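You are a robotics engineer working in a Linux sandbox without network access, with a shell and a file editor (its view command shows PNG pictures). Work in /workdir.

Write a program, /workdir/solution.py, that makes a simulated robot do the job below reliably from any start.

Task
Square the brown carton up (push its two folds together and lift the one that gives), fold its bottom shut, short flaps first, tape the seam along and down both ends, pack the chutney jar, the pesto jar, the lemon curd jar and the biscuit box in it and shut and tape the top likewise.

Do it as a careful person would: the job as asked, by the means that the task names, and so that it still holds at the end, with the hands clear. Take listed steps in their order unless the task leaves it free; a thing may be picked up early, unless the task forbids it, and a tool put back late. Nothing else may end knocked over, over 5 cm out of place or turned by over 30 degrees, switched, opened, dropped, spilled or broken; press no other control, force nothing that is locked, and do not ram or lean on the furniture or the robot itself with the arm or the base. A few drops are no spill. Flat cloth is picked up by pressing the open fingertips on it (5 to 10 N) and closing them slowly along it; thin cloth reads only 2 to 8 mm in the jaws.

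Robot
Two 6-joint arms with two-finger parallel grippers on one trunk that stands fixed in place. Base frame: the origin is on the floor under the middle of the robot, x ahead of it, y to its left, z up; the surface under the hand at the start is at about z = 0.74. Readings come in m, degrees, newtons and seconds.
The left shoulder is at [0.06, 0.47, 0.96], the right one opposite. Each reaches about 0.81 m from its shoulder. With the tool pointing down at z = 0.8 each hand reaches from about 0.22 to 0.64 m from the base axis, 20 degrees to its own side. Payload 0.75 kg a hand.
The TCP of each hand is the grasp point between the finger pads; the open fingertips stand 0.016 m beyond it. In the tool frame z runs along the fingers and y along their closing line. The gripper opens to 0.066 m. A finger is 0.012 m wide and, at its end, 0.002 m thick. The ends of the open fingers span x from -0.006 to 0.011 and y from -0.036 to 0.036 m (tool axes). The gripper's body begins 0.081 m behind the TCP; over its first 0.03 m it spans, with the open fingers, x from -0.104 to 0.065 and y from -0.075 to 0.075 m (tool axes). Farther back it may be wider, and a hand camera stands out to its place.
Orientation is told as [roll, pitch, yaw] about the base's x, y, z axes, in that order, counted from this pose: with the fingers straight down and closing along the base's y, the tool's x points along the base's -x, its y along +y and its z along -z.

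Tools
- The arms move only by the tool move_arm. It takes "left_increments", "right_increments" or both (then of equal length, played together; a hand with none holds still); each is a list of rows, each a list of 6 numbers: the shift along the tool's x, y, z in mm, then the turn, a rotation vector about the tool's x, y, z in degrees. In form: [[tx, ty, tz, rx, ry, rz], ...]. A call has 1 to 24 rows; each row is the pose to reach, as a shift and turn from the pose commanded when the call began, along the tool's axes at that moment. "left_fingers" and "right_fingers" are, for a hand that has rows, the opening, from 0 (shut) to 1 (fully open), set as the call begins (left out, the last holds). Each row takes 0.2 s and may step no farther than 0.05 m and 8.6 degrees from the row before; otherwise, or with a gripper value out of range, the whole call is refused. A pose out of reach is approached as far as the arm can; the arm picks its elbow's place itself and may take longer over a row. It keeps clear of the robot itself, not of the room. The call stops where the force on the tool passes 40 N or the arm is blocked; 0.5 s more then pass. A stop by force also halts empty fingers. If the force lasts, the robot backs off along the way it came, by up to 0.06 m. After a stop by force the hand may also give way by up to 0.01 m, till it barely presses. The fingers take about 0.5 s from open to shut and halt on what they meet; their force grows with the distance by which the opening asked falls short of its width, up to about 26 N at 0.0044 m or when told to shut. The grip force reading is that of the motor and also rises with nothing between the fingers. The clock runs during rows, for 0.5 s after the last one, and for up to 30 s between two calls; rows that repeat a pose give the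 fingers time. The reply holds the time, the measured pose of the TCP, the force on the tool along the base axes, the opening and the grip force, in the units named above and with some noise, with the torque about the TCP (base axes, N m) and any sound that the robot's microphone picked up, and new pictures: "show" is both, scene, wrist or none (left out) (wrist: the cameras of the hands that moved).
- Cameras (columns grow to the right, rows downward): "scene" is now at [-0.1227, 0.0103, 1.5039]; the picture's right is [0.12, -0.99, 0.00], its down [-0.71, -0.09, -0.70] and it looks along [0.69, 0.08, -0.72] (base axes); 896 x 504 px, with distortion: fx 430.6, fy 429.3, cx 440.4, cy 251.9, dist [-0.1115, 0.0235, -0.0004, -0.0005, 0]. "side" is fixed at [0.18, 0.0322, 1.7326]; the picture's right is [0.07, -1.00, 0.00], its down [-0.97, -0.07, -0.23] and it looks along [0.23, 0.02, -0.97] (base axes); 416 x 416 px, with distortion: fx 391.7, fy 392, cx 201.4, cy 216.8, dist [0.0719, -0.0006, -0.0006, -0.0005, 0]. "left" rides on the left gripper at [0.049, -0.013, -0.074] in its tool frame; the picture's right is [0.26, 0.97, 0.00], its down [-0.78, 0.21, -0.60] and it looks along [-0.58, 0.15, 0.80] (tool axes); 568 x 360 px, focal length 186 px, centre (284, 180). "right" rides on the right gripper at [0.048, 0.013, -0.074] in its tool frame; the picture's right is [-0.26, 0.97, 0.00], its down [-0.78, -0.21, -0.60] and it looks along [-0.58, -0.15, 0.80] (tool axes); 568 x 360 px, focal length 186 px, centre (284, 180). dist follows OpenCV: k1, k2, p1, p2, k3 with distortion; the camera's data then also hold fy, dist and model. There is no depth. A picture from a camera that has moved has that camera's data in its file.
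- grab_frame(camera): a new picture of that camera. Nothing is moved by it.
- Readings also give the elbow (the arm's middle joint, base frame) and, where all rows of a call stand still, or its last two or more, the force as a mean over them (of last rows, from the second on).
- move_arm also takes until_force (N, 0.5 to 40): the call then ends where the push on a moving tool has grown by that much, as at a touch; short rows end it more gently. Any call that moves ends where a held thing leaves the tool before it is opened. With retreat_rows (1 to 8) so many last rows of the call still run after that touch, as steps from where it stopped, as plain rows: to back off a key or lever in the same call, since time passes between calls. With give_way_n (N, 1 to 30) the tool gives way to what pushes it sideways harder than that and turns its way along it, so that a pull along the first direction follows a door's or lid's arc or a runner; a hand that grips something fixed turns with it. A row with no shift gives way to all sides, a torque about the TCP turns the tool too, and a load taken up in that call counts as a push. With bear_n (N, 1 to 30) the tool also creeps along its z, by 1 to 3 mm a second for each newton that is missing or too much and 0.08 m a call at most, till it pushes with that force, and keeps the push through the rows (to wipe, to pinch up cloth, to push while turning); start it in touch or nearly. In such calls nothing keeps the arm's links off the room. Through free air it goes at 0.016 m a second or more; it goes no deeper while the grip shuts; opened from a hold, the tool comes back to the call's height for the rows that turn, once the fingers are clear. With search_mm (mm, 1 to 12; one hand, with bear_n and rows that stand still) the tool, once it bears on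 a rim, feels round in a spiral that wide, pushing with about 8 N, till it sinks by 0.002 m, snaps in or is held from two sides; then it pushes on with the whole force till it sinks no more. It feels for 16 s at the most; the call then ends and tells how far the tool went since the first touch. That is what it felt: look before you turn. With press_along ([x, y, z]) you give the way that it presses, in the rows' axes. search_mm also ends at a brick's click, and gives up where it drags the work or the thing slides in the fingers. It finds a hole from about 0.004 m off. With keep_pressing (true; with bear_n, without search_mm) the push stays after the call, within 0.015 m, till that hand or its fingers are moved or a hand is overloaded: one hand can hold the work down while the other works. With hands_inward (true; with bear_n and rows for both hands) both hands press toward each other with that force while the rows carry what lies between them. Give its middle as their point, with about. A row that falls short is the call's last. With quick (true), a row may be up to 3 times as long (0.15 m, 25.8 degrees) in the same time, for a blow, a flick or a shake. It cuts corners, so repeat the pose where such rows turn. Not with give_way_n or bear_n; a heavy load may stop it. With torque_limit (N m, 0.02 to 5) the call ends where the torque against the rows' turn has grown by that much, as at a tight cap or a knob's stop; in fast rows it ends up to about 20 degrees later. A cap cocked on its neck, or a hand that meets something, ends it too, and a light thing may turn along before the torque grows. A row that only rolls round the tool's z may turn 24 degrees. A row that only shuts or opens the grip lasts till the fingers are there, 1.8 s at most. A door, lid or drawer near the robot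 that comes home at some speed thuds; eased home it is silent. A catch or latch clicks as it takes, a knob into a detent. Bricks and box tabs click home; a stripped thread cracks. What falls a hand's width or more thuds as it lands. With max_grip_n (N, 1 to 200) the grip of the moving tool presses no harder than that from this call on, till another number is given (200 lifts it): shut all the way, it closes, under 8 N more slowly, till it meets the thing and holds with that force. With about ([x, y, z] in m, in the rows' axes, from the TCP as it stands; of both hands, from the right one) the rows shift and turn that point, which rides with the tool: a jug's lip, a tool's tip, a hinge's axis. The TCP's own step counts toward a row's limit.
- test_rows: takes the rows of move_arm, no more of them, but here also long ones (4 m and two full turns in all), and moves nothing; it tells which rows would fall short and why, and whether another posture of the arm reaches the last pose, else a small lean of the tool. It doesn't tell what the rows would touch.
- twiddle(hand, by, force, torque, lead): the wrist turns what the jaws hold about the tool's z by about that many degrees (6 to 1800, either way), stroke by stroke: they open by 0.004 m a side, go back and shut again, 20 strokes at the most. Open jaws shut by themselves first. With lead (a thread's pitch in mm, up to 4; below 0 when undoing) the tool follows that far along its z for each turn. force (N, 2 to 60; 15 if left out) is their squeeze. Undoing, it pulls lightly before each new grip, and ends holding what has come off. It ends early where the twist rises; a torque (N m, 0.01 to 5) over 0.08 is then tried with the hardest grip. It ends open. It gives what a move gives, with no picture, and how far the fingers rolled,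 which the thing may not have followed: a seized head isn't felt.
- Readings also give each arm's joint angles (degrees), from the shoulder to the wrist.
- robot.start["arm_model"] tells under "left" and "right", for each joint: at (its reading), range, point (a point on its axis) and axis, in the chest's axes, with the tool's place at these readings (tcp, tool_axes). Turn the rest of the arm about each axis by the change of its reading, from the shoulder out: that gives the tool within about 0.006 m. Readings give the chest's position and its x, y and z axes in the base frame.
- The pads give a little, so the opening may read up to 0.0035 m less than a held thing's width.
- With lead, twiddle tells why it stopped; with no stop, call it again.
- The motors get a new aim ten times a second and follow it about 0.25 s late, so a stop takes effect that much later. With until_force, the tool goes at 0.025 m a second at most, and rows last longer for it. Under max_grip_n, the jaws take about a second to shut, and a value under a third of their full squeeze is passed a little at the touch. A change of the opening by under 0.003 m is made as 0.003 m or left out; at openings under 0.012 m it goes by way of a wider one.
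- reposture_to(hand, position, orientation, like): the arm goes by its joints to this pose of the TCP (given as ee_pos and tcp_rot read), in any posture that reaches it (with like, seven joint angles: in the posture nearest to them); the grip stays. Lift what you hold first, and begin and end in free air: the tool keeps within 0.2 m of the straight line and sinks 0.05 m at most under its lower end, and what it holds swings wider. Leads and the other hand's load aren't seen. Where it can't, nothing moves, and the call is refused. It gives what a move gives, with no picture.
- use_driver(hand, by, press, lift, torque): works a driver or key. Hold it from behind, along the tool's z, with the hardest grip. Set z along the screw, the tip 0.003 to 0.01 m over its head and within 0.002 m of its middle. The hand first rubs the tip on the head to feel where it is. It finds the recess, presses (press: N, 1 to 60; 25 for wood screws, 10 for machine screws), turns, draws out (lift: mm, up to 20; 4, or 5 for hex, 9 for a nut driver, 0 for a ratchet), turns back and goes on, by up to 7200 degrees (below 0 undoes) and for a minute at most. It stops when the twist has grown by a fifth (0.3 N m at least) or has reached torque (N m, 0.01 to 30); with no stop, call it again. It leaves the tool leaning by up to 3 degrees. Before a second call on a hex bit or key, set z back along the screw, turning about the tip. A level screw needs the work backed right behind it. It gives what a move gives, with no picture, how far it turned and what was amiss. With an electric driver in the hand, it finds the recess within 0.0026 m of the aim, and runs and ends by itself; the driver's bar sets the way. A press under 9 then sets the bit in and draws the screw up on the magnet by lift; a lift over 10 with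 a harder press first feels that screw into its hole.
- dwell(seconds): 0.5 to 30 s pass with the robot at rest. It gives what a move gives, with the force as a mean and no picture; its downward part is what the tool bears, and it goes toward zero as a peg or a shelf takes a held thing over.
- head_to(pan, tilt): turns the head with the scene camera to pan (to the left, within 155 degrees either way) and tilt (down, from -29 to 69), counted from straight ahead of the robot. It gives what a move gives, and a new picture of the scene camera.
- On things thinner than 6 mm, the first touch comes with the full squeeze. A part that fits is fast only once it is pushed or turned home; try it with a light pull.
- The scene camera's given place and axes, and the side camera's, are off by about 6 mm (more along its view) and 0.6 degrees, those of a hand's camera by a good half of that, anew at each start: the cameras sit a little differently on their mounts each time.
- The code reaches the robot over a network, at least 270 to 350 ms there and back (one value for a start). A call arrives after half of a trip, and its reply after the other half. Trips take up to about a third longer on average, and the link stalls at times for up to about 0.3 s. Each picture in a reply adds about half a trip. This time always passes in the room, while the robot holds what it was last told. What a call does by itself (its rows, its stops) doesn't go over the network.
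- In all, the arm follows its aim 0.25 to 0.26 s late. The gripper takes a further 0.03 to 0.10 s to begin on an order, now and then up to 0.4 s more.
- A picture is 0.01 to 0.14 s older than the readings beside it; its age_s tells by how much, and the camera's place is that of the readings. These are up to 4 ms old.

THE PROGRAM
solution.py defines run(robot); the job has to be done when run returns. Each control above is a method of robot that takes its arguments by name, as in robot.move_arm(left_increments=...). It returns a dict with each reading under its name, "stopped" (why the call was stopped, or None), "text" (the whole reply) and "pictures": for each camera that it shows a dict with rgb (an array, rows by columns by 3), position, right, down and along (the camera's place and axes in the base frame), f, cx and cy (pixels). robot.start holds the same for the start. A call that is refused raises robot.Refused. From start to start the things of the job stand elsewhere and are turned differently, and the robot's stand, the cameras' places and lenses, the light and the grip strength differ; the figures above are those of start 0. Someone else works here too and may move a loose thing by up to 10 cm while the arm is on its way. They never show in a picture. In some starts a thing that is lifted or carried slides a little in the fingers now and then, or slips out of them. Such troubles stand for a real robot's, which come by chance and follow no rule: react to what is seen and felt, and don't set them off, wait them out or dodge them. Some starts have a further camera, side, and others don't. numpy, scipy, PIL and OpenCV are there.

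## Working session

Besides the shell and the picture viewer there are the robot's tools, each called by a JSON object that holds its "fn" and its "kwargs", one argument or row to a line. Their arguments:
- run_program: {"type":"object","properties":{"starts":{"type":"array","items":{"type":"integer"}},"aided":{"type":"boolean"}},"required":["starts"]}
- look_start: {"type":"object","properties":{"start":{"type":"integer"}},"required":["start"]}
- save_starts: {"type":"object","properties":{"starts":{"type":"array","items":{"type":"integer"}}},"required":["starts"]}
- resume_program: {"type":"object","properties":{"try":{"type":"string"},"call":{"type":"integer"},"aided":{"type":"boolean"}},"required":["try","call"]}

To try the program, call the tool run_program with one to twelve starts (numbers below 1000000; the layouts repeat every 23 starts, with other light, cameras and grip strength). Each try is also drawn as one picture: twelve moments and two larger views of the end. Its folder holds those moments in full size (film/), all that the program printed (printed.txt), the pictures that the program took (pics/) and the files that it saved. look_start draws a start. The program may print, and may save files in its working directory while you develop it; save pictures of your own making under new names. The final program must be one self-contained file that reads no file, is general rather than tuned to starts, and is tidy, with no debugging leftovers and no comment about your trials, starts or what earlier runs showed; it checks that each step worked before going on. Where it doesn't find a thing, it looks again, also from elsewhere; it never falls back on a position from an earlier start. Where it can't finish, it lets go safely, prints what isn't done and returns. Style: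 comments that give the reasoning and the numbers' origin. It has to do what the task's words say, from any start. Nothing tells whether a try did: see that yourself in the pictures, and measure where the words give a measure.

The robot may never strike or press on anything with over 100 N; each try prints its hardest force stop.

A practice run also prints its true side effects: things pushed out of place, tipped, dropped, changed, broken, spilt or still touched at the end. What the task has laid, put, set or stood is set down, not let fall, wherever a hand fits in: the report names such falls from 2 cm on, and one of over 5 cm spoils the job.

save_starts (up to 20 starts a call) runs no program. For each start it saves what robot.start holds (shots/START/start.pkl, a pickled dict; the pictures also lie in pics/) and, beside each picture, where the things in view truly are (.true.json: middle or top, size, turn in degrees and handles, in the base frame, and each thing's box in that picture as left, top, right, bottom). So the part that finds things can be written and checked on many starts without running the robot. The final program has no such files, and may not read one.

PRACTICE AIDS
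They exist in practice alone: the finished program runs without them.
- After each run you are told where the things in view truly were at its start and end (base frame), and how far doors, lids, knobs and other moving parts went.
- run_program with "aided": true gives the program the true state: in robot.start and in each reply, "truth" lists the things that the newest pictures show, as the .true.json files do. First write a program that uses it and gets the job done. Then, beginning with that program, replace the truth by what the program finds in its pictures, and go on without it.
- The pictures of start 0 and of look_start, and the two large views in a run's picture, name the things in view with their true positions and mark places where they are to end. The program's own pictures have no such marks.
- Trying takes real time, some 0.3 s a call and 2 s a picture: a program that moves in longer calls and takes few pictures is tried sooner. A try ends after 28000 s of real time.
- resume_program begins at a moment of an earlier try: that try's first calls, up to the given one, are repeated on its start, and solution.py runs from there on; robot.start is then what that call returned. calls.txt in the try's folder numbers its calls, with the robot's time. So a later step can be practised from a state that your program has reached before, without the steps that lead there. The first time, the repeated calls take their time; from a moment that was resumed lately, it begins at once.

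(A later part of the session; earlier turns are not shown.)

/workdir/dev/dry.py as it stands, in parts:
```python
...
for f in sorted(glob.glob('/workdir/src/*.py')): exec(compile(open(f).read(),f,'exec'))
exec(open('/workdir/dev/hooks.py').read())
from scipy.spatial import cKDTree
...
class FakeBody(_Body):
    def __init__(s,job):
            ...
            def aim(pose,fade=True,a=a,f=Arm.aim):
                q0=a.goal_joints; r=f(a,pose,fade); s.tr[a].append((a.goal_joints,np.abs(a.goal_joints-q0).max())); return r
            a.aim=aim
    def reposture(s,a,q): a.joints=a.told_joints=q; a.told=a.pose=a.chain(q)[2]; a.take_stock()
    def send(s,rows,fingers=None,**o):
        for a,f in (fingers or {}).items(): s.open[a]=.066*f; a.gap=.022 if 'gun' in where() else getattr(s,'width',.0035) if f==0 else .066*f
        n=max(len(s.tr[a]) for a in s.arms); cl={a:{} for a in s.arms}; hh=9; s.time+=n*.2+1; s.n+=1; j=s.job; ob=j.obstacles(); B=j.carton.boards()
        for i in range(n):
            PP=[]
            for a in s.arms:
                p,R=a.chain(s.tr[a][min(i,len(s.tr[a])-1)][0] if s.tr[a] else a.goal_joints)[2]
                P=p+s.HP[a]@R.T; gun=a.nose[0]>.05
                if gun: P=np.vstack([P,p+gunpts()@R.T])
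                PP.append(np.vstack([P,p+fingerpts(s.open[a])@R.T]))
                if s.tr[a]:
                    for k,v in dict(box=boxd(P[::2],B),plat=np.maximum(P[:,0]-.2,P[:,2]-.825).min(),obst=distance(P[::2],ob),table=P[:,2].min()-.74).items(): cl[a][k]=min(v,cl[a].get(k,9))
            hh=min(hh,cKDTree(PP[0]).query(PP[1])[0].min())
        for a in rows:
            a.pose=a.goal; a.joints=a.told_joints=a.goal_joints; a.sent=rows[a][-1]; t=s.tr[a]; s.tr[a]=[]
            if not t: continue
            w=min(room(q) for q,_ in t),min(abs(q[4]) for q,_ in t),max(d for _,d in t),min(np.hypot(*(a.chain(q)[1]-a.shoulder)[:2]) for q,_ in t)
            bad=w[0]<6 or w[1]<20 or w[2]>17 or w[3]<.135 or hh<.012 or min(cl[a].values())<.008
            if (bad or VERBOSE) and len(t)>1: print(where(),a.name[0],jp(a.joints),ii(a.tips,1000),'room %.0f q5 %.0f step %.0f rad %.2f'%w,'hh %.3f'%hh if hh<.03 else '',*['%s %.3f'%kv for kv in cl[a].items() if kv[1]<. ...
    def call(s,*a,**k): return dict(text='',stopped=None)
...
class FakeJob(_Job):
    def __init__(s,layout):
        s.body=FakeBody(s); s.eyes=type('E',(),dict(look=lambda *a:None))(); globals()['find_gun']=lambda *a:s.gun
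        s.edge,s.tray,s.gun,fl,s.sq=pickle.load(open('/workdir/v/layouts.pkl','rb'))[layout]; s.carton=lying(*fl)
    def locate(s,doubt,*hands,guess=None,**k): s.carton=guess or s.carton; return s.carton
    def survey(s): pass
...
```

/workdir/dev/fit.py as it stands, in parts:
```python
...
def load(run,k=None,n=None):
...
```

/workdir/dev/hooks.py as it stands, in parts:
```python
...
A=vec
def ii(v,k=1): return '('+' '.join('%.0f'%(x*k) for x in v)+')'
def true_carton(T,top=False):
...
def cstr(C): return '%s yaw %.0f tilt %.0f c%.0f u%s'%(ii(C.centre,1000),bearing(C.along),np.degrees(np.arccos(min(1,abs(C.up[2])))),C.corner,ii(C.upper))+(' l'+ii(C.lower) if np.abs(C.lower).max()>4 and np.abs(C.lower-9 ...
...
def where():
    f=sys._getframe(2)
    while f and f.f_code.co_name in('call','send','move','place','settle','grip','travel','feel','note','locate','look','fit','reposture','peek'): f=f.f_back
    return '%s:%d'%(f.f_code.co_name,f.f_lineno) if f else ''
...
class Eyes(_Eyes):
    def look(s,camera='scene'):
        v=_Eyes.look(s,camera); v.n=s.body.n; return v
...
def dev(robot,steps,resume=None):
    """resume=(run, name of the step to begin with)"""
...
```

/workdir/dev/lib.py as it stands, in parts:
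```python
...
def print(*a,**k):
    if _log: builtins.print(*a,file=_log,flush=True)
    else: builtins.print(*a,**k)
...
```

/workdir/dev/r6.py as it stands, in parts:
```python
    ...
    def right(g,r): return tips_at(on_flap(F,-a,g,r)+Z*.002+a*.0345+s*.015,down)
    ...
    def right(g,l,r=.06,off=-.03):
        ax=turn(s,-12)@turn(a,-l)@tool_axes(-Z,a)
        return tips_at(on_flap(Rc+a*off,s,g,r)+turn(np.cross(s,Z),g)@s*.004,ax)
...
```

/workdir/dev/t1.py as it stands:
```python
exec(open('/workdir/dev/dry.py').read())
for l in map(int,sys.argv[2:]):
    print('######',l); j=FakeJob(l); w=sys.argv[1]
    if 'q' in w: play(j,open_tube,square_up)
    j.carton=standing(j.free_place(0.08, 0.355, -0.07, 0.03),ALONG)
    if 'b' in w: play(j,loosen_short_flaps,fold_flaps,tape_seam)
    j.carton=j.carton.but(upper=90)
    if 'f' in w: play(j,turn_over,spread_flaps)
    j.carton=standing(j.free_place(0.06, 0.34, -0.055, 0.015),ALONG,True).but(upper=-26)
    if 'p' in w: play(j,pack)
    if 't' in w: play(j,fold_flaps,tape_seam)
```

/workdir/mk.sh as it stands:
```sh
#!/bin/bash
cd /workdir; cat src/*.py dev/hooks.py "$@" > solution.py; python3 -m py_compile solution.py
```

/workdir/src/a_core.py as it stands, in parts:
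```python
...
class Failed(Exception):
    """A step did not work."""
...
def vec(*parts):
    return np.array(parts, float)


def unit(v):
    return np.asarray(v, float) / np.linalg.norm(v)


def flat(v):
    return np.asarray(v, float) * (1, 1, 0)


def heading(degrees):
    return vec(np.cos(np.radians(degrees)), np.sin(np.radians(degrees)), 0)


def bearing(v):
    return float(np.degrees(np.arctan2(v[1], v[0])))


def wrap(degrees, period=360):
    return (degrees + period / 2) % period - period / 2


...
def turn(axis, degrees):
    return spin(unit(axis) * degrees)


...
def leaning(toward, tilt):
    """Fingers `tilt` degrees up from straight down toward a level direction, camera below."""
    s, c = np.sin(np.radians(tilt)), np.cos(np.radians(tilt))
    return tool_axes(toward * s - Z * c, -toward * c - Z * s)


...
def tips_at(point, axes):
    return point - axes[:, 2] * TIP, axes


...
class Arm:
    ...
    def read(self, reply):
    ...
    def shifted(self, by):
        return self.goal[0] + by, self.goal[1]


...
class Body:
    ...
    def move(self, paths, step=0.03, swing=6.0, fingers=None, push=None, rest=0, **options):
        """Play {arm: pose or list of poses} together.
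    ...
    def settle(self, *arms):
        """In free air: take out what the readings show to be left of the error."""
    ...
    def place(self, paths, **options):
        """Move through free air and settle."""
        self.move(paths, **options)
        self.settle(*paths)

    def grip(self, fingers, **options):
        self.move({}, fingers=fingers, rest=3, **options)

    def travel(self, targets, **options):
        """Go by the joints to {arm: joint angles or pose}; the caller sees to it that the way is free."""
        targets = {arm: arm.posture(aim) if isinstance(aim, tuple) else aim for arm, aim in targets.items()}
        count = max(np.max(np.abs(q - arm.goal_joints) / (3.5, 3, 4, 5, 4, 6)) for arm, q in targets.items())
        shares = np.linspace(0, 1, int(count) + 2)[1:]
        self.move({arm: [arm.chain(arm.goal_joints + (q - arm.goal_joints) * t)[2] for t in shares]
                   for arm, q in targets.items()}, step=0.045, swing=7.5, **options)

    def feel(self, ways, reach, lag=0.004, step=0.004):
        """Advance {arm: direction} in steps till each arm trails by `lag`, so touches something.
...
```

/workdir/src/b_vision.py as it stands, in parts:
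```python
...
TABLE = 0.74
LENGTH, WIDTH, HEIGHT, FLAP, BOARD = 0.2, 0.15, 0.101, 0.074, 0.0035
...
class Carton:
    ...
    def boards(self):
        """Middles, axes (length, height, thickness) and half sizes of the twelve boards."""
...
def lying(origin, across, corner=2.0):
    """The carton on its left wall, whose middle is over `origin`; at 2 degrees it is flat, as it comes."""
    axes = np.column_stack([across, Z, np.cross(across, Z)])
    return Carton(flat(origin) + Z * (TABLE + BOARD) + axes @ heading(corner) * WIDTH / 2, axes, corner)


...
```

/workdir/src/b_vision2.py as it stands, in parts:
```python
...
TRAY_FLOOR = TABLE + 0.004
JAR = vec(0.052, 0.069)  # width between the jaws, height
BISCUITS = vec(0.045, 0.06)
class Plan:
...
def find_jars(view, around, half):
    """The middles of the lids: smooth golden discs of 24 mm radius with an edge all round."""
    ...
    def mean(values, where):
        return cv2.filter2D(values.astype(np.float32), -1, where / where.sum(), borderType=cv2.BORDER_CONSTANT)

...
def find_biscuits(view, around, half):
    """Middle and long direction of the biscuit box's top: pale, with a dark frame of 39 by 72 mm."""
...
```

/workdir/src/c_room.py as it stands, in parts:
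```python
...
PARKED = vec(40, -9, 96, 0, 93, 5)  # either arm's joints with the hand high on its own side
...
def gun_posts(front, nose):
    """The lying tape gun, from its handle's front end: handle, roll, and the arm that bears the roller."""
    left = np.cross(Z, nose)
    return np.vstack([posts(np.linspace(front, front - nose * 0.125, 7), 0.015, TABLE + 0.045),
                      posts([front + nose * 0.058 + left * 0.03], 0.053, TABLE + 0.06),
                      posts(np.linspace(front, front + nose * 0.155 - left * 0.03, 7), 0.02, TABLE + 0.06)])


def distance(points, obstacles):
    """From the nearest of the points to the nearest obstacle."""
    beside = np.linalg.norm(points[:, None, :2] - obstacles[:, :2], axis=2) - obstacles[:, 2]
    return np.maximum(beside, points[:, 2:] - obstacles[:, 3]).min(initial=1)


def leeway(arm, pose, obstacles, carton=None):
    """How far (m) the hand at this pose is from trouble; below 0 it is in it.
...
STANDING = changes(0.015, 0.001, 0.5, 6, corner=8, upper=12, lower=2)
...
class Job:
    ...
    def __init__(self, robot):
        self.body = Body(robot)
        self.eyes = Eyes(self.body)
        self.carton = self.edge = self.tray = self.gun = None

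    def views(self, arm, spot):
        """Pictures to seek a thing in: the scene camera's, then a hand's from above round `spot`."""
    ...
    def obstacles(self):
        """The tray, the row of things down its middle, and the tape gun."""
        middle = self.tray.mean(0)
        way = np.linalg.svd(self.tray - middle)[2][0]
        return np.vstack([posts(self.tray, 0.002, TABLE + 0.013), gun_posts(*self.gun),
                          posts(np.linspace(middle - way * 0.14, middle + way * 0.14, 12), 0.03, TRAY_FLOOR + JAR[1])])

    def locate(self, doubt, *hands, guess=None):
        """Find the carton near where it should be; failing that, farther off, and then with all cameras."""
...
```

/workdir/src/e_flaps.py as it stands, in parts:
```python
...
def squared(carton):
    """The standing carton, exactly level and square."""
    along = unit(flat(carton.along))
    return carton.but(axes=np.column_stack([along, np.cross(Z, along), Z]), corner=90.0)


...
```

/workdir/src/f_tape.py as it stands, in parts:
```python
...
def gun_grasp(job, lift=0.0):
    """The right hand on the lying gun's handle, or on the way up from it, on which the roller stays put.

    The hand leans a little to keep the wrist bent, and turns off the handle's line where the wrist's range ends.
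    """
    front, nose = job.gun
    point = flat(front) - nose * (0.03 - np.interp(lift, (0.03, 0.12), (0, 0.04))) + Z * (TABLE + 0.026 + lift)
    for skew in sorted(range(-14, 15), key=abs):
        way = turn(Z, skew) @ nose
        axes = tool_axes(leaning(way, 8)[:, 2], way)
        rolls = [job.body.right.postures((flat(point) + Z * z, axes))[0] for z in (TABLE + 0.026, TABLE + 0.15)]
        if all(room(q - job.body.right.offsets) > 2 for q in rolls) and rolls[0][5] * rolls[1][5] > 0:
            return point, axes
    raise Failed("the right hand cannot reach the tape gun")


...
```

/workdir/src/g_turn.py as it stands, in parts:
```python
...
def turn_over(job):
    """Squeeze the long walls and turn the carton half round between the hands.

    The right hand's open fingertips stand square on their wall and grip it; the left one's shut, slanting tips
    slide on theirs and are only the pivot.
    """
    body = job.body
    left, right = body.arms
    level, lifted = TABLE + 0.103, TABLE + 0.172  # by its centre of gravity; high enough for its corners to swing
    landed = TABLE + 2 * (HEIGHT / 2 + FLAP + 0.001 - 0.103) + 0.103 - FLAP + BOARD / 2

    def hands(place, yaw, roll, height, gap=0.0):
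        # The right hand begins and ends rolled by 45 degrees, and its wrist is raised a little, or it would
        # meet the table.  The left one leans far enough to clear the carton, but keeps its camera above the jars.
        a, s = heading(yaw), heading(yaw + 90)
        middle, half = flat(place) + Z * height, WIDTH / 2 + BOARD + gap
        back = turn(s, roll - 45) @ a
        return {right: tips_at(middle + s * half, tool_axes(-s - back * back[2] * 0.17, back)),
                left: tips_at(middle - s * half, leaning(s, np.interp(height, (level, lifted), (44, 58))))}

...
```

```bash
cd /workdir && python3 - <<'E'
s=open('src/g_turn.py').read()
s=s.replace("""    landed = TABLE + 2 * (HEIGHT / 2 + FLAP + 0.001 - 0.103) + 0.103 - FLAP + BOARD / 2
""","""    landed = TABLE + FLAP + HEIGHT + BOARD - (level - TABLE)
""")
s=s.replace("back = turn(s, roll - 45) @ a","back = turn(s, -45 - roll) @ a")
open('src/g_turn.py','w').write(s)
E
cat > src/h_pack.py <<'E'


# ----------------------------------------------------------------------------
# Packing, by the left hand.
# ----------------------------------------------------------------------------
# Places in the carton: along and across from its middle, then the hand's heading from the seam's, its tilt and
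# its roll.  Found by a search for the widest gap (9 mm) between things, fingers, gripper and boards.
JAR_SLOTS = (-0.059, -0.015, -37, 12, -7), (-0.021, 0.034, -95, 21, -1), (0.059, 0.033, -93, 15, 9)
BISCUIT_SLOT = 0.022, -0.033, 1, -1, -9
DEPTH = 0.018  # of the fingertips below a thing's top


class Thing:
    """A jar, or with `way` for its long direction the biscuit box; `top` is the middle of its top."""

    def __init__(self, top, way=None):
        self.top, self.way = top, way
        self.jar = way is None
        self.width, self.height = JAR if self.jar else BISCUITS

    def posts(self):
        ends = [self.top] if self.jar else np.linspace(self.top - self.way * 0.025, self.top + self.way * 0.025, 3)
        return posts(ends, 0.027, self.top[2])


def things_in(job, view, around, half):
    """The things near `around` that are not in the carton."""
    found = [*map(Thing, find_jars(view, around, half)), *(Thing(*box) for box in find_biscuits(view, around, half))]
    return [thing for thing in found if (abs((thing.top - job.carton.centre) @ job.carton.axes)[:2] > (0.11, 0.085)).any()]


def sight_things(job):
    """The things still to pack, nearest to the left shoulder first."""
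    left, middle = job.body.left, job.tray.mean(0)
    things, packed = [], sum(thing.jar for thing in job.packed)
    for swing, back in ((0, 0.14), (25, 0.1), (-25, 0.1), (0, 0.05), (0, 0.2)):
        out = turn(Z, swing) @ unit(flat(middle - left.shoulder))
        job.body.travel({left: tips_at(flat(middle) - out * back + Z * 1.0, leaning(out, 10))}, fingers={left: 1})
        for thing in things_in(job, job.eyes.look("left"), middle, 0.27):
            things = [other for other in things if np.linalg.norm(other.top - thing.top) > 0.04] + [thing]
        if len(things) + len(job.packed) >= 4 and sum(thing.jar for thing in things) + packed == 3:
            break
    return sorted(things, key=lambda thing: np.linalg.norm(thing.top - left.shoulder))


def thing_grasp(job, thing, tilt, others):
    """The hand's heading and tilt for taking a thing: as near to `tilt` as its reach and the room allow."""
    left = job.body.left
    obstacles = np.vstack([posts([], 0, 0), *(other.posts() for other in others)])
    out = bearing(thing.top - left.shoulder)
    yaws = range(-60, 61, 10) if thing.jar else [wrap(bearing(thing.way) - out, 180)]

    def merit(choice):
        pose = tips_at(thing.top - Z * DEPTH, leaning(heading(out + choice[0]), choice[1]))
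        margin = min(leeway(left, (pose[0] + Z * up, pose[1]), obstacles, job.carton) for up in (0, 0.03))
        return min(margin, 0.012) - 0.0004 * abs(choice[1] - tilt) - 0.00003 * abs(choice[0])

    yaw, tilt = max(itertools.product(yaws, tilt + np.arange(-6, 48, 3)), key=merit)
    return heading(out + yaw), tilt


def take_thing(job, thing, tilt, others):
    """Look again from ever closer, and grip.  Returns the hand's heading and tilt."""
    body, left = job.body, job.body.left
    for stand_off in (0.09, 0.05):
        out, lean = thing_grasp(job, thing, tilt, others)
        point, axes = tips_at(thing.top - Z * DEPTH, leaning(out, lean))
        over = point + unit(Z - axes[:, 2]) * stand_off, axes
        if stand_off > 0.05:
            body.travel({left: over}, fingers={left: 1})
        body.place({left: over})
        seen = [other for other in things_in(job, job.eyes.look("left"), thing.top, 0.08)
                if other.jar == thing.jar and np.linalg.norm(other.top - thing.top) < 0.025]
        if not seen:
            raise Failed("a thing is no longer where it was")
        thing.top, thing.way = seen[0].top, seen[0].way
    body.move({left: tips_at(thing.top - Z * DEPTH, axes)}, step=0.012)
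    grip_thing(body, thing)
    return out, lean


def grip_thing(body, thing):
    body.grip({body.left: 0}, max_grip_n=200 if thing.jar else 12)  # a hard grip would dent the biscuit box
    check_hold(body.left, thing)


def check_hold(arm, thing):
    if abs(arm.gap + 0.0015 - thing.width) > 0.004:
        raise Failed("the left hand has no proper hold of what it is to pack")


def regrip(job, thing, out, lean, tilt):
    """A far thing is reached with a slanting hand.  Stand it on the tray's emptied near end and take it upright."""
    body, left = job.body, job.body.left
    spot = flat(job.packed[0].top * 0.6 + job.packed[1].top * 0.4) + Z * (thing.top[2] - DEPTH)
    out = unit(flat(spot - left.shoulder))
    body.move({left: [left.shifted(Z * 0.02), tips_at(spot + Z * 0.02, leaning(out, lean))]}, step=0.02)
    body.move({left: tips_at(spot, leaning(out, lean))}, step=0.008)
    body.grip({left: 1})
    body.place({left: tips_at(spot, leaning(out, tilt))}, swing=4)
    grip_thing(body, thing)


def put_in(job, thing, slot):
    """Carry the held thing over the spread flaps and set it down in its place."""
    body, left = job.body, job.body.left
    along, across, yaw, tilt, roll = slot

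    def hand(up):
        carton = squared(job.carton)
        lean = carton.axes @ turn(Z, yaw) @ turn(X, roll)
        floor = TABLE + 2 * BOARD + 0.001 + thing.width / 2 * abs(np.sin(np.radians(roll)))
        foot = flat(carton.centre) + carton.axes @ vec(along, across, floor + up)
        return tips_at(foot + lean @ Z * (thing.height - DEPTH), lean @ leaning(-X, tilt))

    middle = flat(job.carton.centre)
    near = unit(flat(left.shoulder - middle))
    body.move({left: [left.shifted(Z * 0.04), left.shifted(Z * 0.1 + unit(flat(left.shoulder - left.tips)) * 0.03)]}, step=0.015)
    check_hold(left, thing)
    body.move({left: [(middle + near * 0.22 + Z * 1.0, left.goal[1]), (middle + near * 0.08 + Z * 1.0, hand(0)[1])]}, step=0.02)
    middle = flat(job.locate(STANDING).centre)
    body.move({left: (middle * 0.3 + flat(hand(0)[0]) * 0.7 + Z * 0.95, hand(0)[1])}, step=0.015)
    body.place({left: hand(0.085)}, step=0.012)
    check_hold(left, thing)
    body.move({left: hand(0.012)}, step=0.01)
    body.feel({left: -Z}, 0.024, lag=0.003)
    body.grip({left: min(1, (thing.width + 0.009) / 0.066)})
    job.packed.append(thing)
    body.move({left: [left.shifted(Z * 0.02 - left.goal[1][:, 2] * 0.02), ((middle + flat(hand(0)[0])) / 2 + Z * 0.94, hand(0)[1]),
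                      (middle + near * 0.08 + Z * 0.97, hand(0)[1])]}, step=0.012)
    body.move({left: (middle + near * 0.18 + Z * 1.02, hand(0)[1])})


def pack_next(job):
    things = sight_things(job)
    if not things:
        raise Failed("not all things to pack are to be seen")
    thing, *others = things
    slot = JAR_SLOTS[sum(other.jar for other in job.packed)] if thing.jar else BISCUIT_SLOT
    out, lean = take_thing(job, thing, slot[3], others)
    if lean > slot[3] + 6 and len(job.packed) >= 2:
        regrip(job, thing, out, lean, slot[3])
    put_in(job, thing, slot)


def pack(job):
    while len(job.packed) < 4:
        pack_next(job)
    job.body.travel({job.body.left: PARKED})
E
python3 - <<'E'
s=open('/workdir/src/c_room.py').read()
s=s.replace("""        self.carton = self.edge = self.tray = self.gun = None
""","""        self.carton = self.edge = self.tray = self.gun = None
        self.packed = []
""")
open('/workdir/src/c_room.py','w').write(s)
E
cat dev/an23.py; ls shots | head -30; python3 - <<'E'
import json,glob
for f in sorted(glob.glob('/workdir/shots/0/pics/*.true.json'))[:2]:
    d=json.load(open(f)); print(f,type(d))
    for t in (d if isinstance(d,list) else d['things']): 
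        if 'carton' not in t['name']: print({k:v for k,v in t.items() if k!='box'})
E
```

```text
exec(open('/workdir/dev/dry.py').read())
out=pickle.load(open('v/layouts.pkl','rb'))
for s in range(23):
    j=FakeJob(s); B=j.body; t=_time.time(); o,u=squaring_place(j); ob=j.obstacles(); out[s]=(*out[s][:4],(o,u))
    st=list(opening(o-u*.1,o+u*.1,u))
    print(s,o[:2],round(bearing(u)),'foot %.3f'%distance(footprint(o,u),ob),np.array([leeway(a,p,ob) for a,p in (*beside_folds(B,o,u,.018,0).items(),(B.right,roof_grasp(st[-1][3],0,0,24)),(B.left,st[3][0]),(B.left,st[6][0]))]),'%.1f'%(_time.time()-t))
pickle.dump(out,open('v/layouts.pkl','wb'))
0
1
10
11
12
13
14
15
16
17
18
19
2
20
21
22
3
4
5
6
7
8
9
/workdir/shots/0/pics/000_left.true.json <class 'dict'>
{'name': 'chutney jar', 'centre': [0.684, 0.192, 0.778], 'size': [0.052, 0.052, 0.069], 'yaw': 73.0, 'tilt': 0, 'foot_top_z': [0.744, 0.813]}
{'name': 'pesto jar', 'centre': [0.605, 0.204, 0.778], 'size': [0.052, 0.052, 0.069], 'yaw': 82.0, 'tilt': 0, 'foot_top_z': [0.744, 0.813]}
{'name': 'lemon curd jar', 'centre': [0.526, 0.217, 0.778], 'size': [0.052, 0.052, 0.069], 'yaw': 91.0, 'tilt': 0, 'foot_top_z': [0.744, 0.813]}
{'name': 'biscuit box', 'centre': [0.447, 0.229, 0.774], 'size': [0.045, 0.085, 0.06], 'yaw': 81.0, 'tilt': 0, 'foot_top_z': [0.744, 0.804]}
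{'name': 'pantry tray', 'centre': [0.558, 0.212, 0.746], 'size': [0.11, 0.34, 0.012], 'yaw': 81.0, 'tilt': 0, 'foot_top_z': [0.74, 0.752]}
/workdir/shots/0/pics/000_right.true.json <class 'dict'>
{'name': 'chutney jar', 'centre': [0.684, 0.192, 0.778], 'size': [0.052, 0.052, 0.069], 'yaw': 73.0, 'tilt': 0, 'foot_top_z': [0.744, 0.813]}
{'name': 'pesto jar', 'centre': [0.605, 0.204, 0.778], 'size': [0.052, 0.052, 0.069], 'yaw': 82.0, 'tilt': 0, 'foot_top_z': [0.744, 0.813]}
{'name': 'lemon curd jar', 'centre': [0.526, 0.217, 0.778], 'size': [0.052, 0.052, 0.069], 'yaw': 91.0, 'tilt': 0, 'foot_top_z': [0.744, 0.813]}
{'name': 'biscuit box', 'centre': [0.447, 0.229, 0.774], 'size': [0.045, 0.085, 0.06], 'yaw': 81.0, 'tilt': 0, 'foot_top_z': [0.744, 0.804]}
{'name': 'pantry tray', 'centre': [0.558, 0.212, 0.746], 'size': [0.11, 0.34, 0.012], 'yaw': 81.0, 'tilt': 0, 'foot_top_z': [0.74, 0.752]}
```

```bash
cd /workdir && python3 - <<'E'
s=open('dev/dry.py').read()
s=s.replace("""s.carton=lying(*fl)
""","""s.carton=lying(*fl); s.packed=[]
        import json; T={}
        for f in glob.glob('/workdir/shots/%d/pics/*.true.json'%layout):
            d=json.load(open(f)); T.update({t['name']:t for t in d['things']})
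        s.things=[Thing(flat(t['centre'])+Z*t['foot_top_z'][1],None if 'jar' in n else heading(t['yaw']+90)) for n,t in T.items() if 'jar' in n or 'biscuit' in n]
        globals()['things_in']=lambda job,v,around,half:[t for t in s.things if t not in s.packed and np.abs(t.top-around)[:2].max()<half]
        globals()['check_hold']=lambda *a:None
""")
s=s.replace("ob=j.obstacles(); B","ob=j.obstacles() if where().split(':')[0] not in('take_thing','put_in','regrip','grip_thing') else np.vstack([posts([],0,0)]+[t.posts() for t in sorted([t for t in j.things if t not in j.packed],key=lambda t:np.linalg.norm(t.top-s.left.shoulder))[1:]]); B")
open('dev/dry.py','w').write(s)
s=open('dev/hooks.py').read()
s=s.replace("""        return r
_trace=""","""        if name=='move_arm' and s.T and where().split(':')[0] in WATCH:
            w=where(); s.call('grab_frame',camera='scene'); o='      T '+cstr(true_carton(s.T,None)) if 'brown carton' in s.T else ''
            if s.right.nose[0]>.05: o+=gun_truth(s)
            _trace.write(o+'\\n')
        return r
WATCH=()
def gun_truth(b):
    t=b.T.get('red tape gun'); R=b.right
    if not t or t['at']<b.n-1 or not t.get('handles'): return ' gun?'
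    c=A(*t['centre']); h=A(*t['handles'][0]); Gm=R.pose[1]@GUN_AXES
    d0=Gm@unit(A(.093,.018,0)); d=unit(c-h); ax=np.cross(d0,d); Gt=turn(ax,np.degrees(np.arcsin(np.linalg.norm(ax))))@Gm
    r=c+Gt@A(.141,-.0505,0); C=true_carton(b.T,None); F=squared(C).axes; top=C.centre+Z*(HEIGHT/2+BOARD/2)
    r0=R.pose[0]+R.pose[1]@ROLLER; rg=R.goal[0]+R.goal[1]@ROLLER; phi=lambda G:np.degrees(np.arctan2(-G[2,0],-G[:,0]@F[:,0]))
    return ' | roller%s read%s goal%s phi %.0f %.0f %.0f tool%s'%(ii((r-top)@F,1000),ii((r0-top)@F,1000),ii((rg-top)@F,1000),phi(Gt),phi(Gm),phi(R.goal[1]@GUN_AXES),ii((r-r0)@R.pose[1]@GUN_AXES,1000))
_trace=""")
s=s.replace("'reposture','peek')","'reposture','peek','roll','bend','slide')")
open('dev/hooks.py','w').write(s)
E
python3 -c "
import json;print(json.load(open('/workdir/shots/0/pics/000_left.true.json')).keys())"; python3 dev/t1.py fpt 0 3 2>&1 | tail -70
```

```text
dict_keys(['time_s', 'things'])
###### 0
turn_over:32 r   33   38  147  148   90  -48 (321 -163 843) room 22 q5 72 step 8 rad 0.19  plat 0.004
turn_over:36 r   36   38  144  151   87  -46 (328 -144 843) room 24 q5 87 step 1 rad 0.21  plat 0.006
== turn_over done t 47
== spread_flaps done t 100
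regrip:97 l   30   23  111    0   19    0 (479 224 815) room 10 q5 19 step 12 rad 0.39 
regrip:98 l   30   25  111    0   16    0 (479 224 795) room 45 q5 16 step 1 rad 0.39 
== pack done t 274
fold_short_flaps:106 l   79   31   89  -48   48   88 (280 -33 873) room 39 q5 48 step 1 rad 0.46 hh 0.008 box 0.014
fold_short_flaps:106 r   53   31   76    0   73  -17 (360 -78 882) room 39 q5 73 step 1 rad 0.49 hh 0.008
fold_short_flaps:106 l   78   33   89  -49   47   89 (288 -36 859) room 37 q5 47 step 1 rad 0.47 hh 0.003 box 0.005
fold_short_flaps:106 r   54   31   78    0   71  -16 (351 -75 870) room 39 q5 71 step 1 rad 0.49 hh 0.003
fold_short_flaps:106 l   78   35   88  -50   45   91 (291 -37 844) room 35 q5 45 step 1 rad 0.47 hh 0.004 box 0.006
fold_short_flaps:106 r   54   32   79    0   68  -16 (345 -73 856) room 38 q5 68 step 1 rad 0.49 hh 0.004
fold_short_flaps:106 l   78   35   89  -51   45   91 (292 -37 839) room 35 q5 45 step 0 rad 0.47 hh 0.003 box 0.002
fold_short_flaps:106 r   55   33   81    0   66  -15 (344 -72 843) room 37 q5 66 step 1 rad 0.49 hh 0.003
fold_short_flaps:113 r   55   32   82    0   66  -15 (335 -72 843) room 37 q5 66 step 1 rad 0.48 hh 0.005
fold_short_flaps:114 l   87   19   92  -44   59   87 (216 -10 949) room 37 q5 46 step 3 rad 0.43 hh 0.007
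fold_left_flap:137 l   37   41   92   92   70  -41 (358 -4 902) room 29 q5 70 step 1 rad 0.46 hh 0.010
fold_left_flap:137 l   38   42   91   93   69  -41 (355 -14 897) room 28 q5 69 step 1 rad 0.46 hh 0.008 box 0.017
fold_right_flap:165 r   42   23  105   41   37   35 (362 -81 847) room 47 q5 37 step 1 rad 0.41  box 0.003
== fold_flaps done t 377
== tape_seam done t 511
###### 3
turn_over:32 r   33   38  147  148   90  -48 (321 -163 843) room 22 q5 72 step 8 rad 0.19  plat 0.004
turn_over:36 r   36   38  144  151   87  -46 (328 -144 843) room 24 q5 87 step 1 rad 0.21  plat 0.006
== turn_over done t 47
== spread_flaps done t 100
take_thing:77 l   51   26  106   -1   46   24 (326 150 786) room 44 q5 46 step 2 rad 0.41  box 0.002
put_in:118 l   51   11  107   -1   60   24 (307 173 886) room 45 q5 48 step 2 rad 0.38  box 0.001
== pack done t 257
fold_short_flaps:106 l   79   31   89  -48   48   88 (280 -33 873) room 39 q5 48 step 1 rad 0.46 hh 0.008 box 0.014
fold_short_flaps:106 r   53   31   76    0   73  -17 (360 -78 882) room 39 q5 73 step 1 rad 0.49 hh 0.008
fold_short_flaps:106 l   78   33   89  -49   47   89 (288 -36 859) room 37 q5 47 step 1 rad 0.47 hh 0.003 box 0.005
fold_short_flaps:106 r   54   31   78    0   71  -16 (351 -75 870) room 39 q5 71 step 1 rad 0.49 hh 0.003
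fold_short_flaps:106 l   78   35   88  -50   45   91 (291 -37 844) room 35 q5 45 step 1 rad 0.47 hh 0.004 box 0.006
fold_short_flaps:106 r   54   32   79    0   68  -16 (345 -73 856) room 38 q5 68 step 1 rad 0.49 hh 0.004
fold_short_flaps:106 l   78   35   89  -51   45   91 (292 -37 839) room 35 q5 45 step 0 rad 0.47 hh 0.003 box 0.002
fold_short_flaps:106 r   55   33   81    0   66  -15 (344 -72 843) room 37 q5 66 step 1 rad 0.49 hh 0.003
fold_short_flaps:113 r   55   32   82    0   66  -15 (335 -72 843) room 37 q5 66 step 1 rad 0.48 hh 0.005
fold_short_flaps:114 l   87   19   92  -44   59   87 (216 -10 949) room 37 q5 46 step 3 rad 0.43 hh 0.007
fold_left_flap:137 l   37   41   92   92   70  -41 (358 -4 902) room 29 q5 70 step 1 rad 0.46 hh 0.010
fold_left_flap:137 l   38   42   91   93   69  -41 (355 -14 897) room 28 q5 69 step 1 rad 0.46 hh 0.008 box 0.017
fold_right_flap:165 r   42   23  105   41   37   35 (362 -81 847) room 47 q5 37 step 1 rad 0.41  box 0.003
== fold_flaps done t 360
== tape_seam done t 502
```

```bash
cd /workdir && sed -i 's/    out = unit(flat(spot - left.shoulder))/    out = turn(Z, -20) @ unit(flat(spot - left.shoulder))  # off the forearm'"'"'s line, so that the wrist stays bent/' src/h_pack.py && (python3 dev/t1.py fpt 1 2 4 5 6 7 8 9 10 11 > /tmp/a.txt 2>&1 & python3 dev/t1.py fpt 12 13 14 15 16 17 18 19 20 21 22 > /tmp/b.txt 2>&1; wait); cat /tmp/a.txt /tmp/b.txt | grep -vE "^==|fold_short_flaps:1(06|13|14)|fold_left_flap:137|fold_right_flap:165|turn_over:3[26].*plat 0.00" | cut -c1-130 | head -70
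```

```text
###### 1
take_thing:77 l   29   66   39  -39   53   69 (704 232 786) room 4 q5 53 step 2 rad 0.58 
regrip:97 l   28   32  104   71   18  -90 (509 158 806) room 6 q5 7 step 34 rad 0.42 
regrip:98 l   28   34  104   79   17  -99 (509 158 786) room 36 q5 17 step 3 rad 0.42 
regrip:100 l   35   50   60   -0   71  -20 (509 158 786) room 20 q5 18 step 20 rad 0.43 
take_gun:34 r   -5    1  113   -1   58 -173 (428 -503 920) room 2 q5 58 step 6 rad 0.31 
take_gun:40 r   -5   15  122   -2   35 -172 (428 -503 800) room 2 q5 35 step 4 rad 0.34 
take_gun:41 r   -5   23  123   -2   26 -172 (428 -503 750) room 3 q5 26 step 2 rad 0.34 
take_gun:45 r   -5    5   98   -1   69 -174 (467 -510 970) room 1 q5 28 step 2 rad 0.34 
return_gun:56 r   -5    5   98   -1   69 -174 (467 -510 970) room 1 q5 69 step 6 rad 0.27 
return_gun:58 r   -5   23  123   -2   26 -172 (428 -503 752) room 1 q5 26 step 2 rad 0.34 
return_gun:60 r   -5    3  115   -1   54 -173 (428 -503 902) room 2 q5 32 step 6 rad 0.34 
###### 2
take_gun:45 r   -5   14   86    2   72  169 (513 -505 970) room 6 q5 33 step 2 rad 0.39 
return_gun:56 r   -5   14   86    2   72  169 (513 -505 970) room 6 q5 72 step 4 rad 0.27 
return_gun:58 r   -6   28  112    3   32  166 (473 -508 752) room 6 q5 32 step 2 rad 0.39 
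###### 4
take_gun:34 r   -9    1  113    1   57  172 (424 -521 920) room 3 q5 57 step 6 rad 0.31 
take_gun:40 r   -9   15  122    2   35  172 (424 -521 800) room 3 q5 35 step 4 rad 0.34 
take_gun:41 r   -9   23  123    2   26  171 (424 -521 750) room 3 q5 26 step 2 rad 0.34 
take_gun:45 r   -8    5   98    1   69  173 (464 -523 970) room 2 q5 28 step 2 rad 0.34 
return_gun:56 r   -8    5   98    1   69  173 (464 -523 970) room 2 q5 69 step 4 rad 0.27 
return_gun:58 r   -9   23  123    2   26  171 (424 -521 752) room 2 q5 26 step 2 rad 0.34 
return_gun:60 r   -9    3  115    1   54  172 (424 -521 902) room 3 q5 31 step 6 rad 0.34 
return_gun:61 r   40   -9   96   -0   93    5 (299 -270 1066) room 6 q5 55 step 3 rad 0.31 
###### 5
take_gun:41 r    8   16  138   -7   19 -157 (357 -434 750) room 16 q5 19 step 2 rad 0.27 
return_gun:58 r    8   15  138   -7   19 -157 (357 -434 752) room 10 q5 19 step 2 rad 0.27 
###### 6
spread_flaps:79 r   31   50   52   34   82  -40 (473 -79 869) room 4 q5 58 step 6 rad 0.51 
take_thing:77 l   34   65   38  -23   48   41 (674 135 786) room 5 q5 48 step 2 rad 0.58 
regrip:97 l   32   28  107   51   19  -71 (466 148 806) room 7 q5 16 step 15 rad 0.40 
regrip:98 l   32   31  108   58   17  -78 (466 148 786) room 39 q5 17 step 3 rad 0.40 
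regrip:100 l   39   44   72   -0   65  -20 (466 148 786) room 26 q5 20 step 18 rad 0.42  box 0.009
###### 7
spread_flaps:79 r   31   46   59   34   79  -42 (463 -89 869) room 4 q5 56 step 5 rad 0.49 
take_thing:77 l   34   67   39  -40   46   63 (698 165 786) room 3 q5 46 step 2 rad 0.58 
regrip:97 l   31   32  106   86   19 -106 (492 135 806) room 5 q5 4 step 55 rad 0.41 
regrip:98 l   31   34  106   94   19 -115 (492 135 786) room 36 q5 19 step 3 rad 0.41 
regrip:100 l   38   50   60   -0   71  -20 (492 135 786) room 20 q5 17 step 20 rad 0.42 
take_gun:34 r   -5    4  110   -1   58 -173 (441 -508 920) room 2 q5 58 step 6 rad 0.31 
take_gun:40 r   -5   17  119   -2   36 -172 (441 -508 800) room 2 q5 36 step 4 rad 0.35 
take_gun:41 r   -5   25  120   -2   28 -172 (441 -508 750) room 3 q5 28 step 2 rad 0.35 
take_gun:45 r   -6    8   95   -1   69 -174 (480 -514 970) room 1 q5 29 step 2 rad 0.36 
return_gun:56 r   -6    8   95   -1   69 -174 (480 -514 970) room 1 q5 69 step 6 rad 0.28 
return_gun:58 r   -5   24  120   -2   28 -172 (441 -508 752) room 1 q5 28 step 2 rad 0.35 
return_gun:60 r   -5    5  112   -1   55 -173 (441 -508 902) room 2 q5 33 step 6 rad 0.35 
###### 8
###### 9
regrip:100 l   45   43   75   -0   64  -20 (422 110 786) room 27 q5 30 step 8 rad 0.44  box -0.001
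put_in:118 l   45   29   79   -0   73  -20 (400 131 886) room 28 q5 65 step 2 rad 0.48  box 0.000
###### 10
take_thing:77 l   40   67   39  -41   48   66 (658 103 786) room 3 q5 48 step 2 rad 0.58 
regrip:97 l   38   32  106   85   19 -105 (451 84 806) room 5 q5 4 step 57 rad 0.41 
regrip:98 l   38   35  106   93   19 -113 (451 84 786) room 35 q5 18 step 3 rad 0.41 
regrip:100 l   45   51   59   -0   71  -20 (451 84 786) room 19 q5 17 step 20 rad 0.42  box 0.001
put_in:118 l   45   37   64   -0   79  -20 (429 105 886) room 20 q5 73 step 2 rad 0.52  box 0.001
take_gun:34 r  -14   28   75   -1   70 -173 (559 -595 920) room 2 q5 70 step 6 rad 0.32 
take_gun:40 r  -14   36   84   -1   52 -173 (559 -595 800) room 2 q5 52 step 4 rad 0.48 
take_gun:41 r  -14   42   85   -1   45 -172 (559 -595 750) room 2 q5 45 step 1 rad 0.48 
take_gun:45 r  -14   36   51   -1   85 -173 (598 -605 970) room 2 q5 47 step 3 rad 0.49 
return_gun:56 r  -14   36   51   -1   85 -173 (598 -605 970) room 2 q5 73 step 6 rad 0.25 
return_gun:58 r  -14   42   85   -1   45 -172 (559 -595 752) room 2 q5 45 step 2 rad 0.48 
return_gun:60 r  -14   28   77   -1   67 -173 (559 -595 902) room 2 q5 49 step 5 rad 0.48 
###### 11
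###### 12
###### 13
###### 14
take_gun:34 r   -3   10  101   -1   60 -172 (480 -499 920) room 3 q5 60 step 6 rad 0.32 
take_gun:40 r   -3   22  110   -2   40 -172 (480 -499 800) room 3 q5 40 step 3 rad 0.39 
```

```bash
cd /workdir && python3 - <<'E'
s=open('src/h_pack.py').read()
a=s.index('def thing_grasp'); b=s.index('def put_in')
s=s[:a]+'''def holding(top, out, tilt):
    return tips_at(top - Z * DEPTH, leaning(out, tilt))


def elbow_room(job, pose, others):
    obstacles = np.vstack([posts([], 0, 0), *(other.posts() for other in others)])
    return min(0.012, *(leeway(job.body.left, (pose[0] + Z * up, pose[1]), obstacles, job.carton) for up in (0, 0.03)))


def thing_grasp(job, thing, tilt, others):
    """How good the best way to take a thing is, and the hand's heading and tilt for it: as near to `tilt` as may be."""
    out = bearing(thing.top - job.body.left.shoulder)
    yaws = range(-60, 61, 10) if thing.jar else [wrap(bearing(thing.way) - out, 180)]
    return max((elbow_room(job, holding(thing.top, heading(out + yaw), lean), others)
                - 0.0004 * abs(lean - tilt) - 0.00003 * abs(yaw - 10), out + yaw, lean)
               for yaw in yaws for lean in range(tilt - 6, 58, 3))


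def take_thing(job, thing, tilt, others):
    """Look again from ever closer, and grip.  Returns the hand's heading and tilt."""
    body, left = job.body, job.body.left
    _, yaw, lean = thing_grasp(job, thing, tilt, others)
    for stand_off in (0.09, 0.05):
        point, axes = holding(thing.top, heading(yaw), lean)
        over = point + unit(Z - axes[:, 2]) * stand_off, axes
        body.travel({left: over}, fingers={left: 1})
        body.settle(left)
        seen = [other for other in things_in(job, job.eyes.look("left"), thing.top, 0.08)
                if other.jar == thing.jar and np.linalg.norm(other.top - thing.top) < 0.025]
        if not seen:
            raise Failed("a thing is no longer where it was")
        thing.top, thing.way = seen[0].top, seen[0].way
        if not thing.jar:
            yaw += wrap(bearing(thing.way) - yaw, 180)
    body.move({left: holding(thing.top, heading(yaw), lean)}, step=0.012)
    body.grip({left: 0}, max_grip_n=200 if thing.jar else 12)  # a hard grip would dent the biscuit box
    check_hold(left, thing)
    return yaw, lean


def check_hold(arm, thing):
    if abs(arm.gap + 0.0015 - thing.width) > 0.004:
        raise Failed("the left hand has no proper hold of what it is to pack")


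def bring_nearer(job, thing, yaw, lean, tilt, others):
    """A far thing is only reached with a slanting hand: stand it on the tray's emptied part to take it anew."""
    body, left = job.body, job.body.left
    obstacles = np.vstack([posts([], 0, 0), *(other.posts() for other in others)])

    def merit(top):
        return min(thing_grasp(job, Thing(top, thing.way), tilt, others)[0], distance(top[None] - Z, obstacles) - 0.035,
                   elbow_room(job, holding(top, heading(yaw), lean), others))

    top = max(flat(midline(job.tray, 0.12, 9)) + Z * thing.top[2], key=merit)
    body.move({left: [left.shifted(Z * 0.02), holding(top + Z * 0.02, heading(yaw), lean)]}, step=0.02)
    body.move({left: holding(top, heading(yaw), lean)}, step=0.008)
    body.grip({left: 1})
    body.move({left: left.shifted(unit(Z - left.goal[1][:, 2]) * 0.06)})
    thing.top = top


'''+s[b:]
s=s.replace('''    out, lean = take_thing(job, thing, slot[3], others)
    if lean > slot[3] + 6 and len(job.packed) >= 2:
        regrip(job, thing, out, lean, slot[3])
''','''    yaw, lean = take_thing(job, thing, slot[3], others)
    if lean > slot[3] + 6:
        bring_nearer(job, thing, yaw, lean, slot[3], others)
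        take_thing(job, thing, slot[3], others)
''')
open('src/h_pack.py','w').write(s)
s=open('src/c_room.py').read()
s=s.replace('''        middle = self.tray.mean(0)
        way = np.linalg.svd(self.tray - middle)[2][0]
        return np.vstack([posts(self.tray, 0.002, TABLE + 0.013), gun_posts(*self.gun),
                          posts(np.linspace(middle - way * 0.14, middle + way * 0.14, 12), 0.03, TRAY_FLOOR + JAR[1])])
''','''        return np.vstack([posts(self.tray, 0.002, TABLE + 0.013), gun_posts(*self.gun),
                          posts(midline(self.tray, 0.14, 12), 0.03, TRAY_FLOOR + JAR[1])])
''')
s=s.replace('''def distance(points''','''def midline(points, half, count):
    middle = points.mean(0)
    way = np.linalg.svd(points - middle)[2][0]
    return np.linspace(middle - way * half, middle + way * half, count)


def distance(points''')
open('src/c_room.py','w').write(s)
s=open('src/f_tape.py').read()
s=s.replace("for z in (TABLE + 0.026, TABLE + 0.15)]","for z in (TABLE + 0.026, TABLE + 0.25)]").replace("> 2 for q in rolls","> 3.5 for q in rolls")
open('src/f_tape.py','w').write(s)
s=open('dev/dry.py').read()
s=s.replace("'regrip','grip_thing'","'bring_nearer'")
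open('dev/dry.py','w').write(s)
E
(python3 dev/t1.py pt 0 1 2 3 4 5 6 7 8 9 10 11 > /tmp/a.txt 2>&1 & python3 dev/t1.py pt 12 13 14 15 16 17 18 19 20 21 22 > /tmp/b.txt 2>&1; wait); cat /tmp/a.txt /tmp/b.txt | grep -vE "^==|fold_short_flaps:1(06|13|14)|fold_left_flap:137|fold_right_flap:165|turn_over:3[26].*plat 0.00|_gun:.*room [2-6] q5 [2-9]. step . rad 0... $" | cut -c1-130 | head -70
```

```text
###### 0
bring_nearer:102 l   35   25  113  -29   20   47 (467 226 795) room 45 q5 20 step 1 rad 0.38 
###### 1
take_thing:80 l   29   66   39  -39   53   69 (704 232 786) room 4 q5 53 step 2 rad 0.58 
###### 2
###### 3
take_thing:80 l   51   26  106   -1   46   24 (326 150 786) room 44 q5 46 step 2 rad 0.41  box 0.002
put_in:122 l   51   11  107   -1   60   24 (307 173 886) room 45 q5 48 step 2 rad 0.38  box 0.001
###### 4
###### 5
take_gun:41 r    8   16  138   -7   19 -157 (357 -434 750) room 16 q5 19 step 2 rad 0.27 
return_gun:58 r    8   15  138   -7   19 -157 (357 -434 752) room 10 q5 19 step 2 rad 0.27 
###### 6
take_thing:80 l   34   65   38  -23   48   41 (674 135 786) room 5 q5 48 step 2 rad 0.58 
###### 7
take_thing:80 l   34   66   43  -46   43   69 (698 165 786) room 4 q5 43 step 2 rad 0.57 
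bring_nearer:104 l   48   36   90  -63   43  101 (530 146 841) room 29 q5 41 step 4 rad 0.47  box 0.006
###### 8
###### 9
###### 10
take_thing:80 l   41   66   43  -47   46   72 (658 103 786) room 4 q5 46 step 2 rad 0.57 
bring_nearer:104 l   52   43   78  -58   46   94 (531 88 841) room 23 q5 44 step 4 rad 0.51  box 0.002
take_thing:71 l   42   55   35  -10   81   48 (544 89 875) room 15 q5 49 step 4 rad 0.52  box 0.006
###### 11
###### 12
###### 13
###### 14
###### 15
###### 16
###### 17
###### 18
bring_nearer:102 l   41   24  113   -7   19   12 (417 168 795) room 46 q5 19 step 1 rad 0.38 
###### 19
bring_nearer:102 l   46   23  115  -32   19   51 (408 162 795) room 47 q5 19 step 2 rad 0.37 
###### 20
###### 21
###### 22
```

```bash
cd /workdir && cat > dev/x.py <<'E'
WATCH=('fold_short_flaps','fold_left_flap','fold_right_flap','hold_seam','lay_tape','turn_over','loosen_short_flaps','bend_square')
STEPS=[get_ready,open_tube,square_up,loosen_short_flaps,fold_short_flaps,fold_left_flap,fold_right_flap,hold_seam,take_gun,lay_tape,return_gun,
       turn_over,spread_flaps,pack,fold_short_flaps,fold_left_flap,fold_right_flap,hold_seam,take_gun,lay_tape,return_gun]
def run(robot):
    dev(robot,STEPS)
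E
./mk.sh dev/x.py
```

```text
(no output)
```

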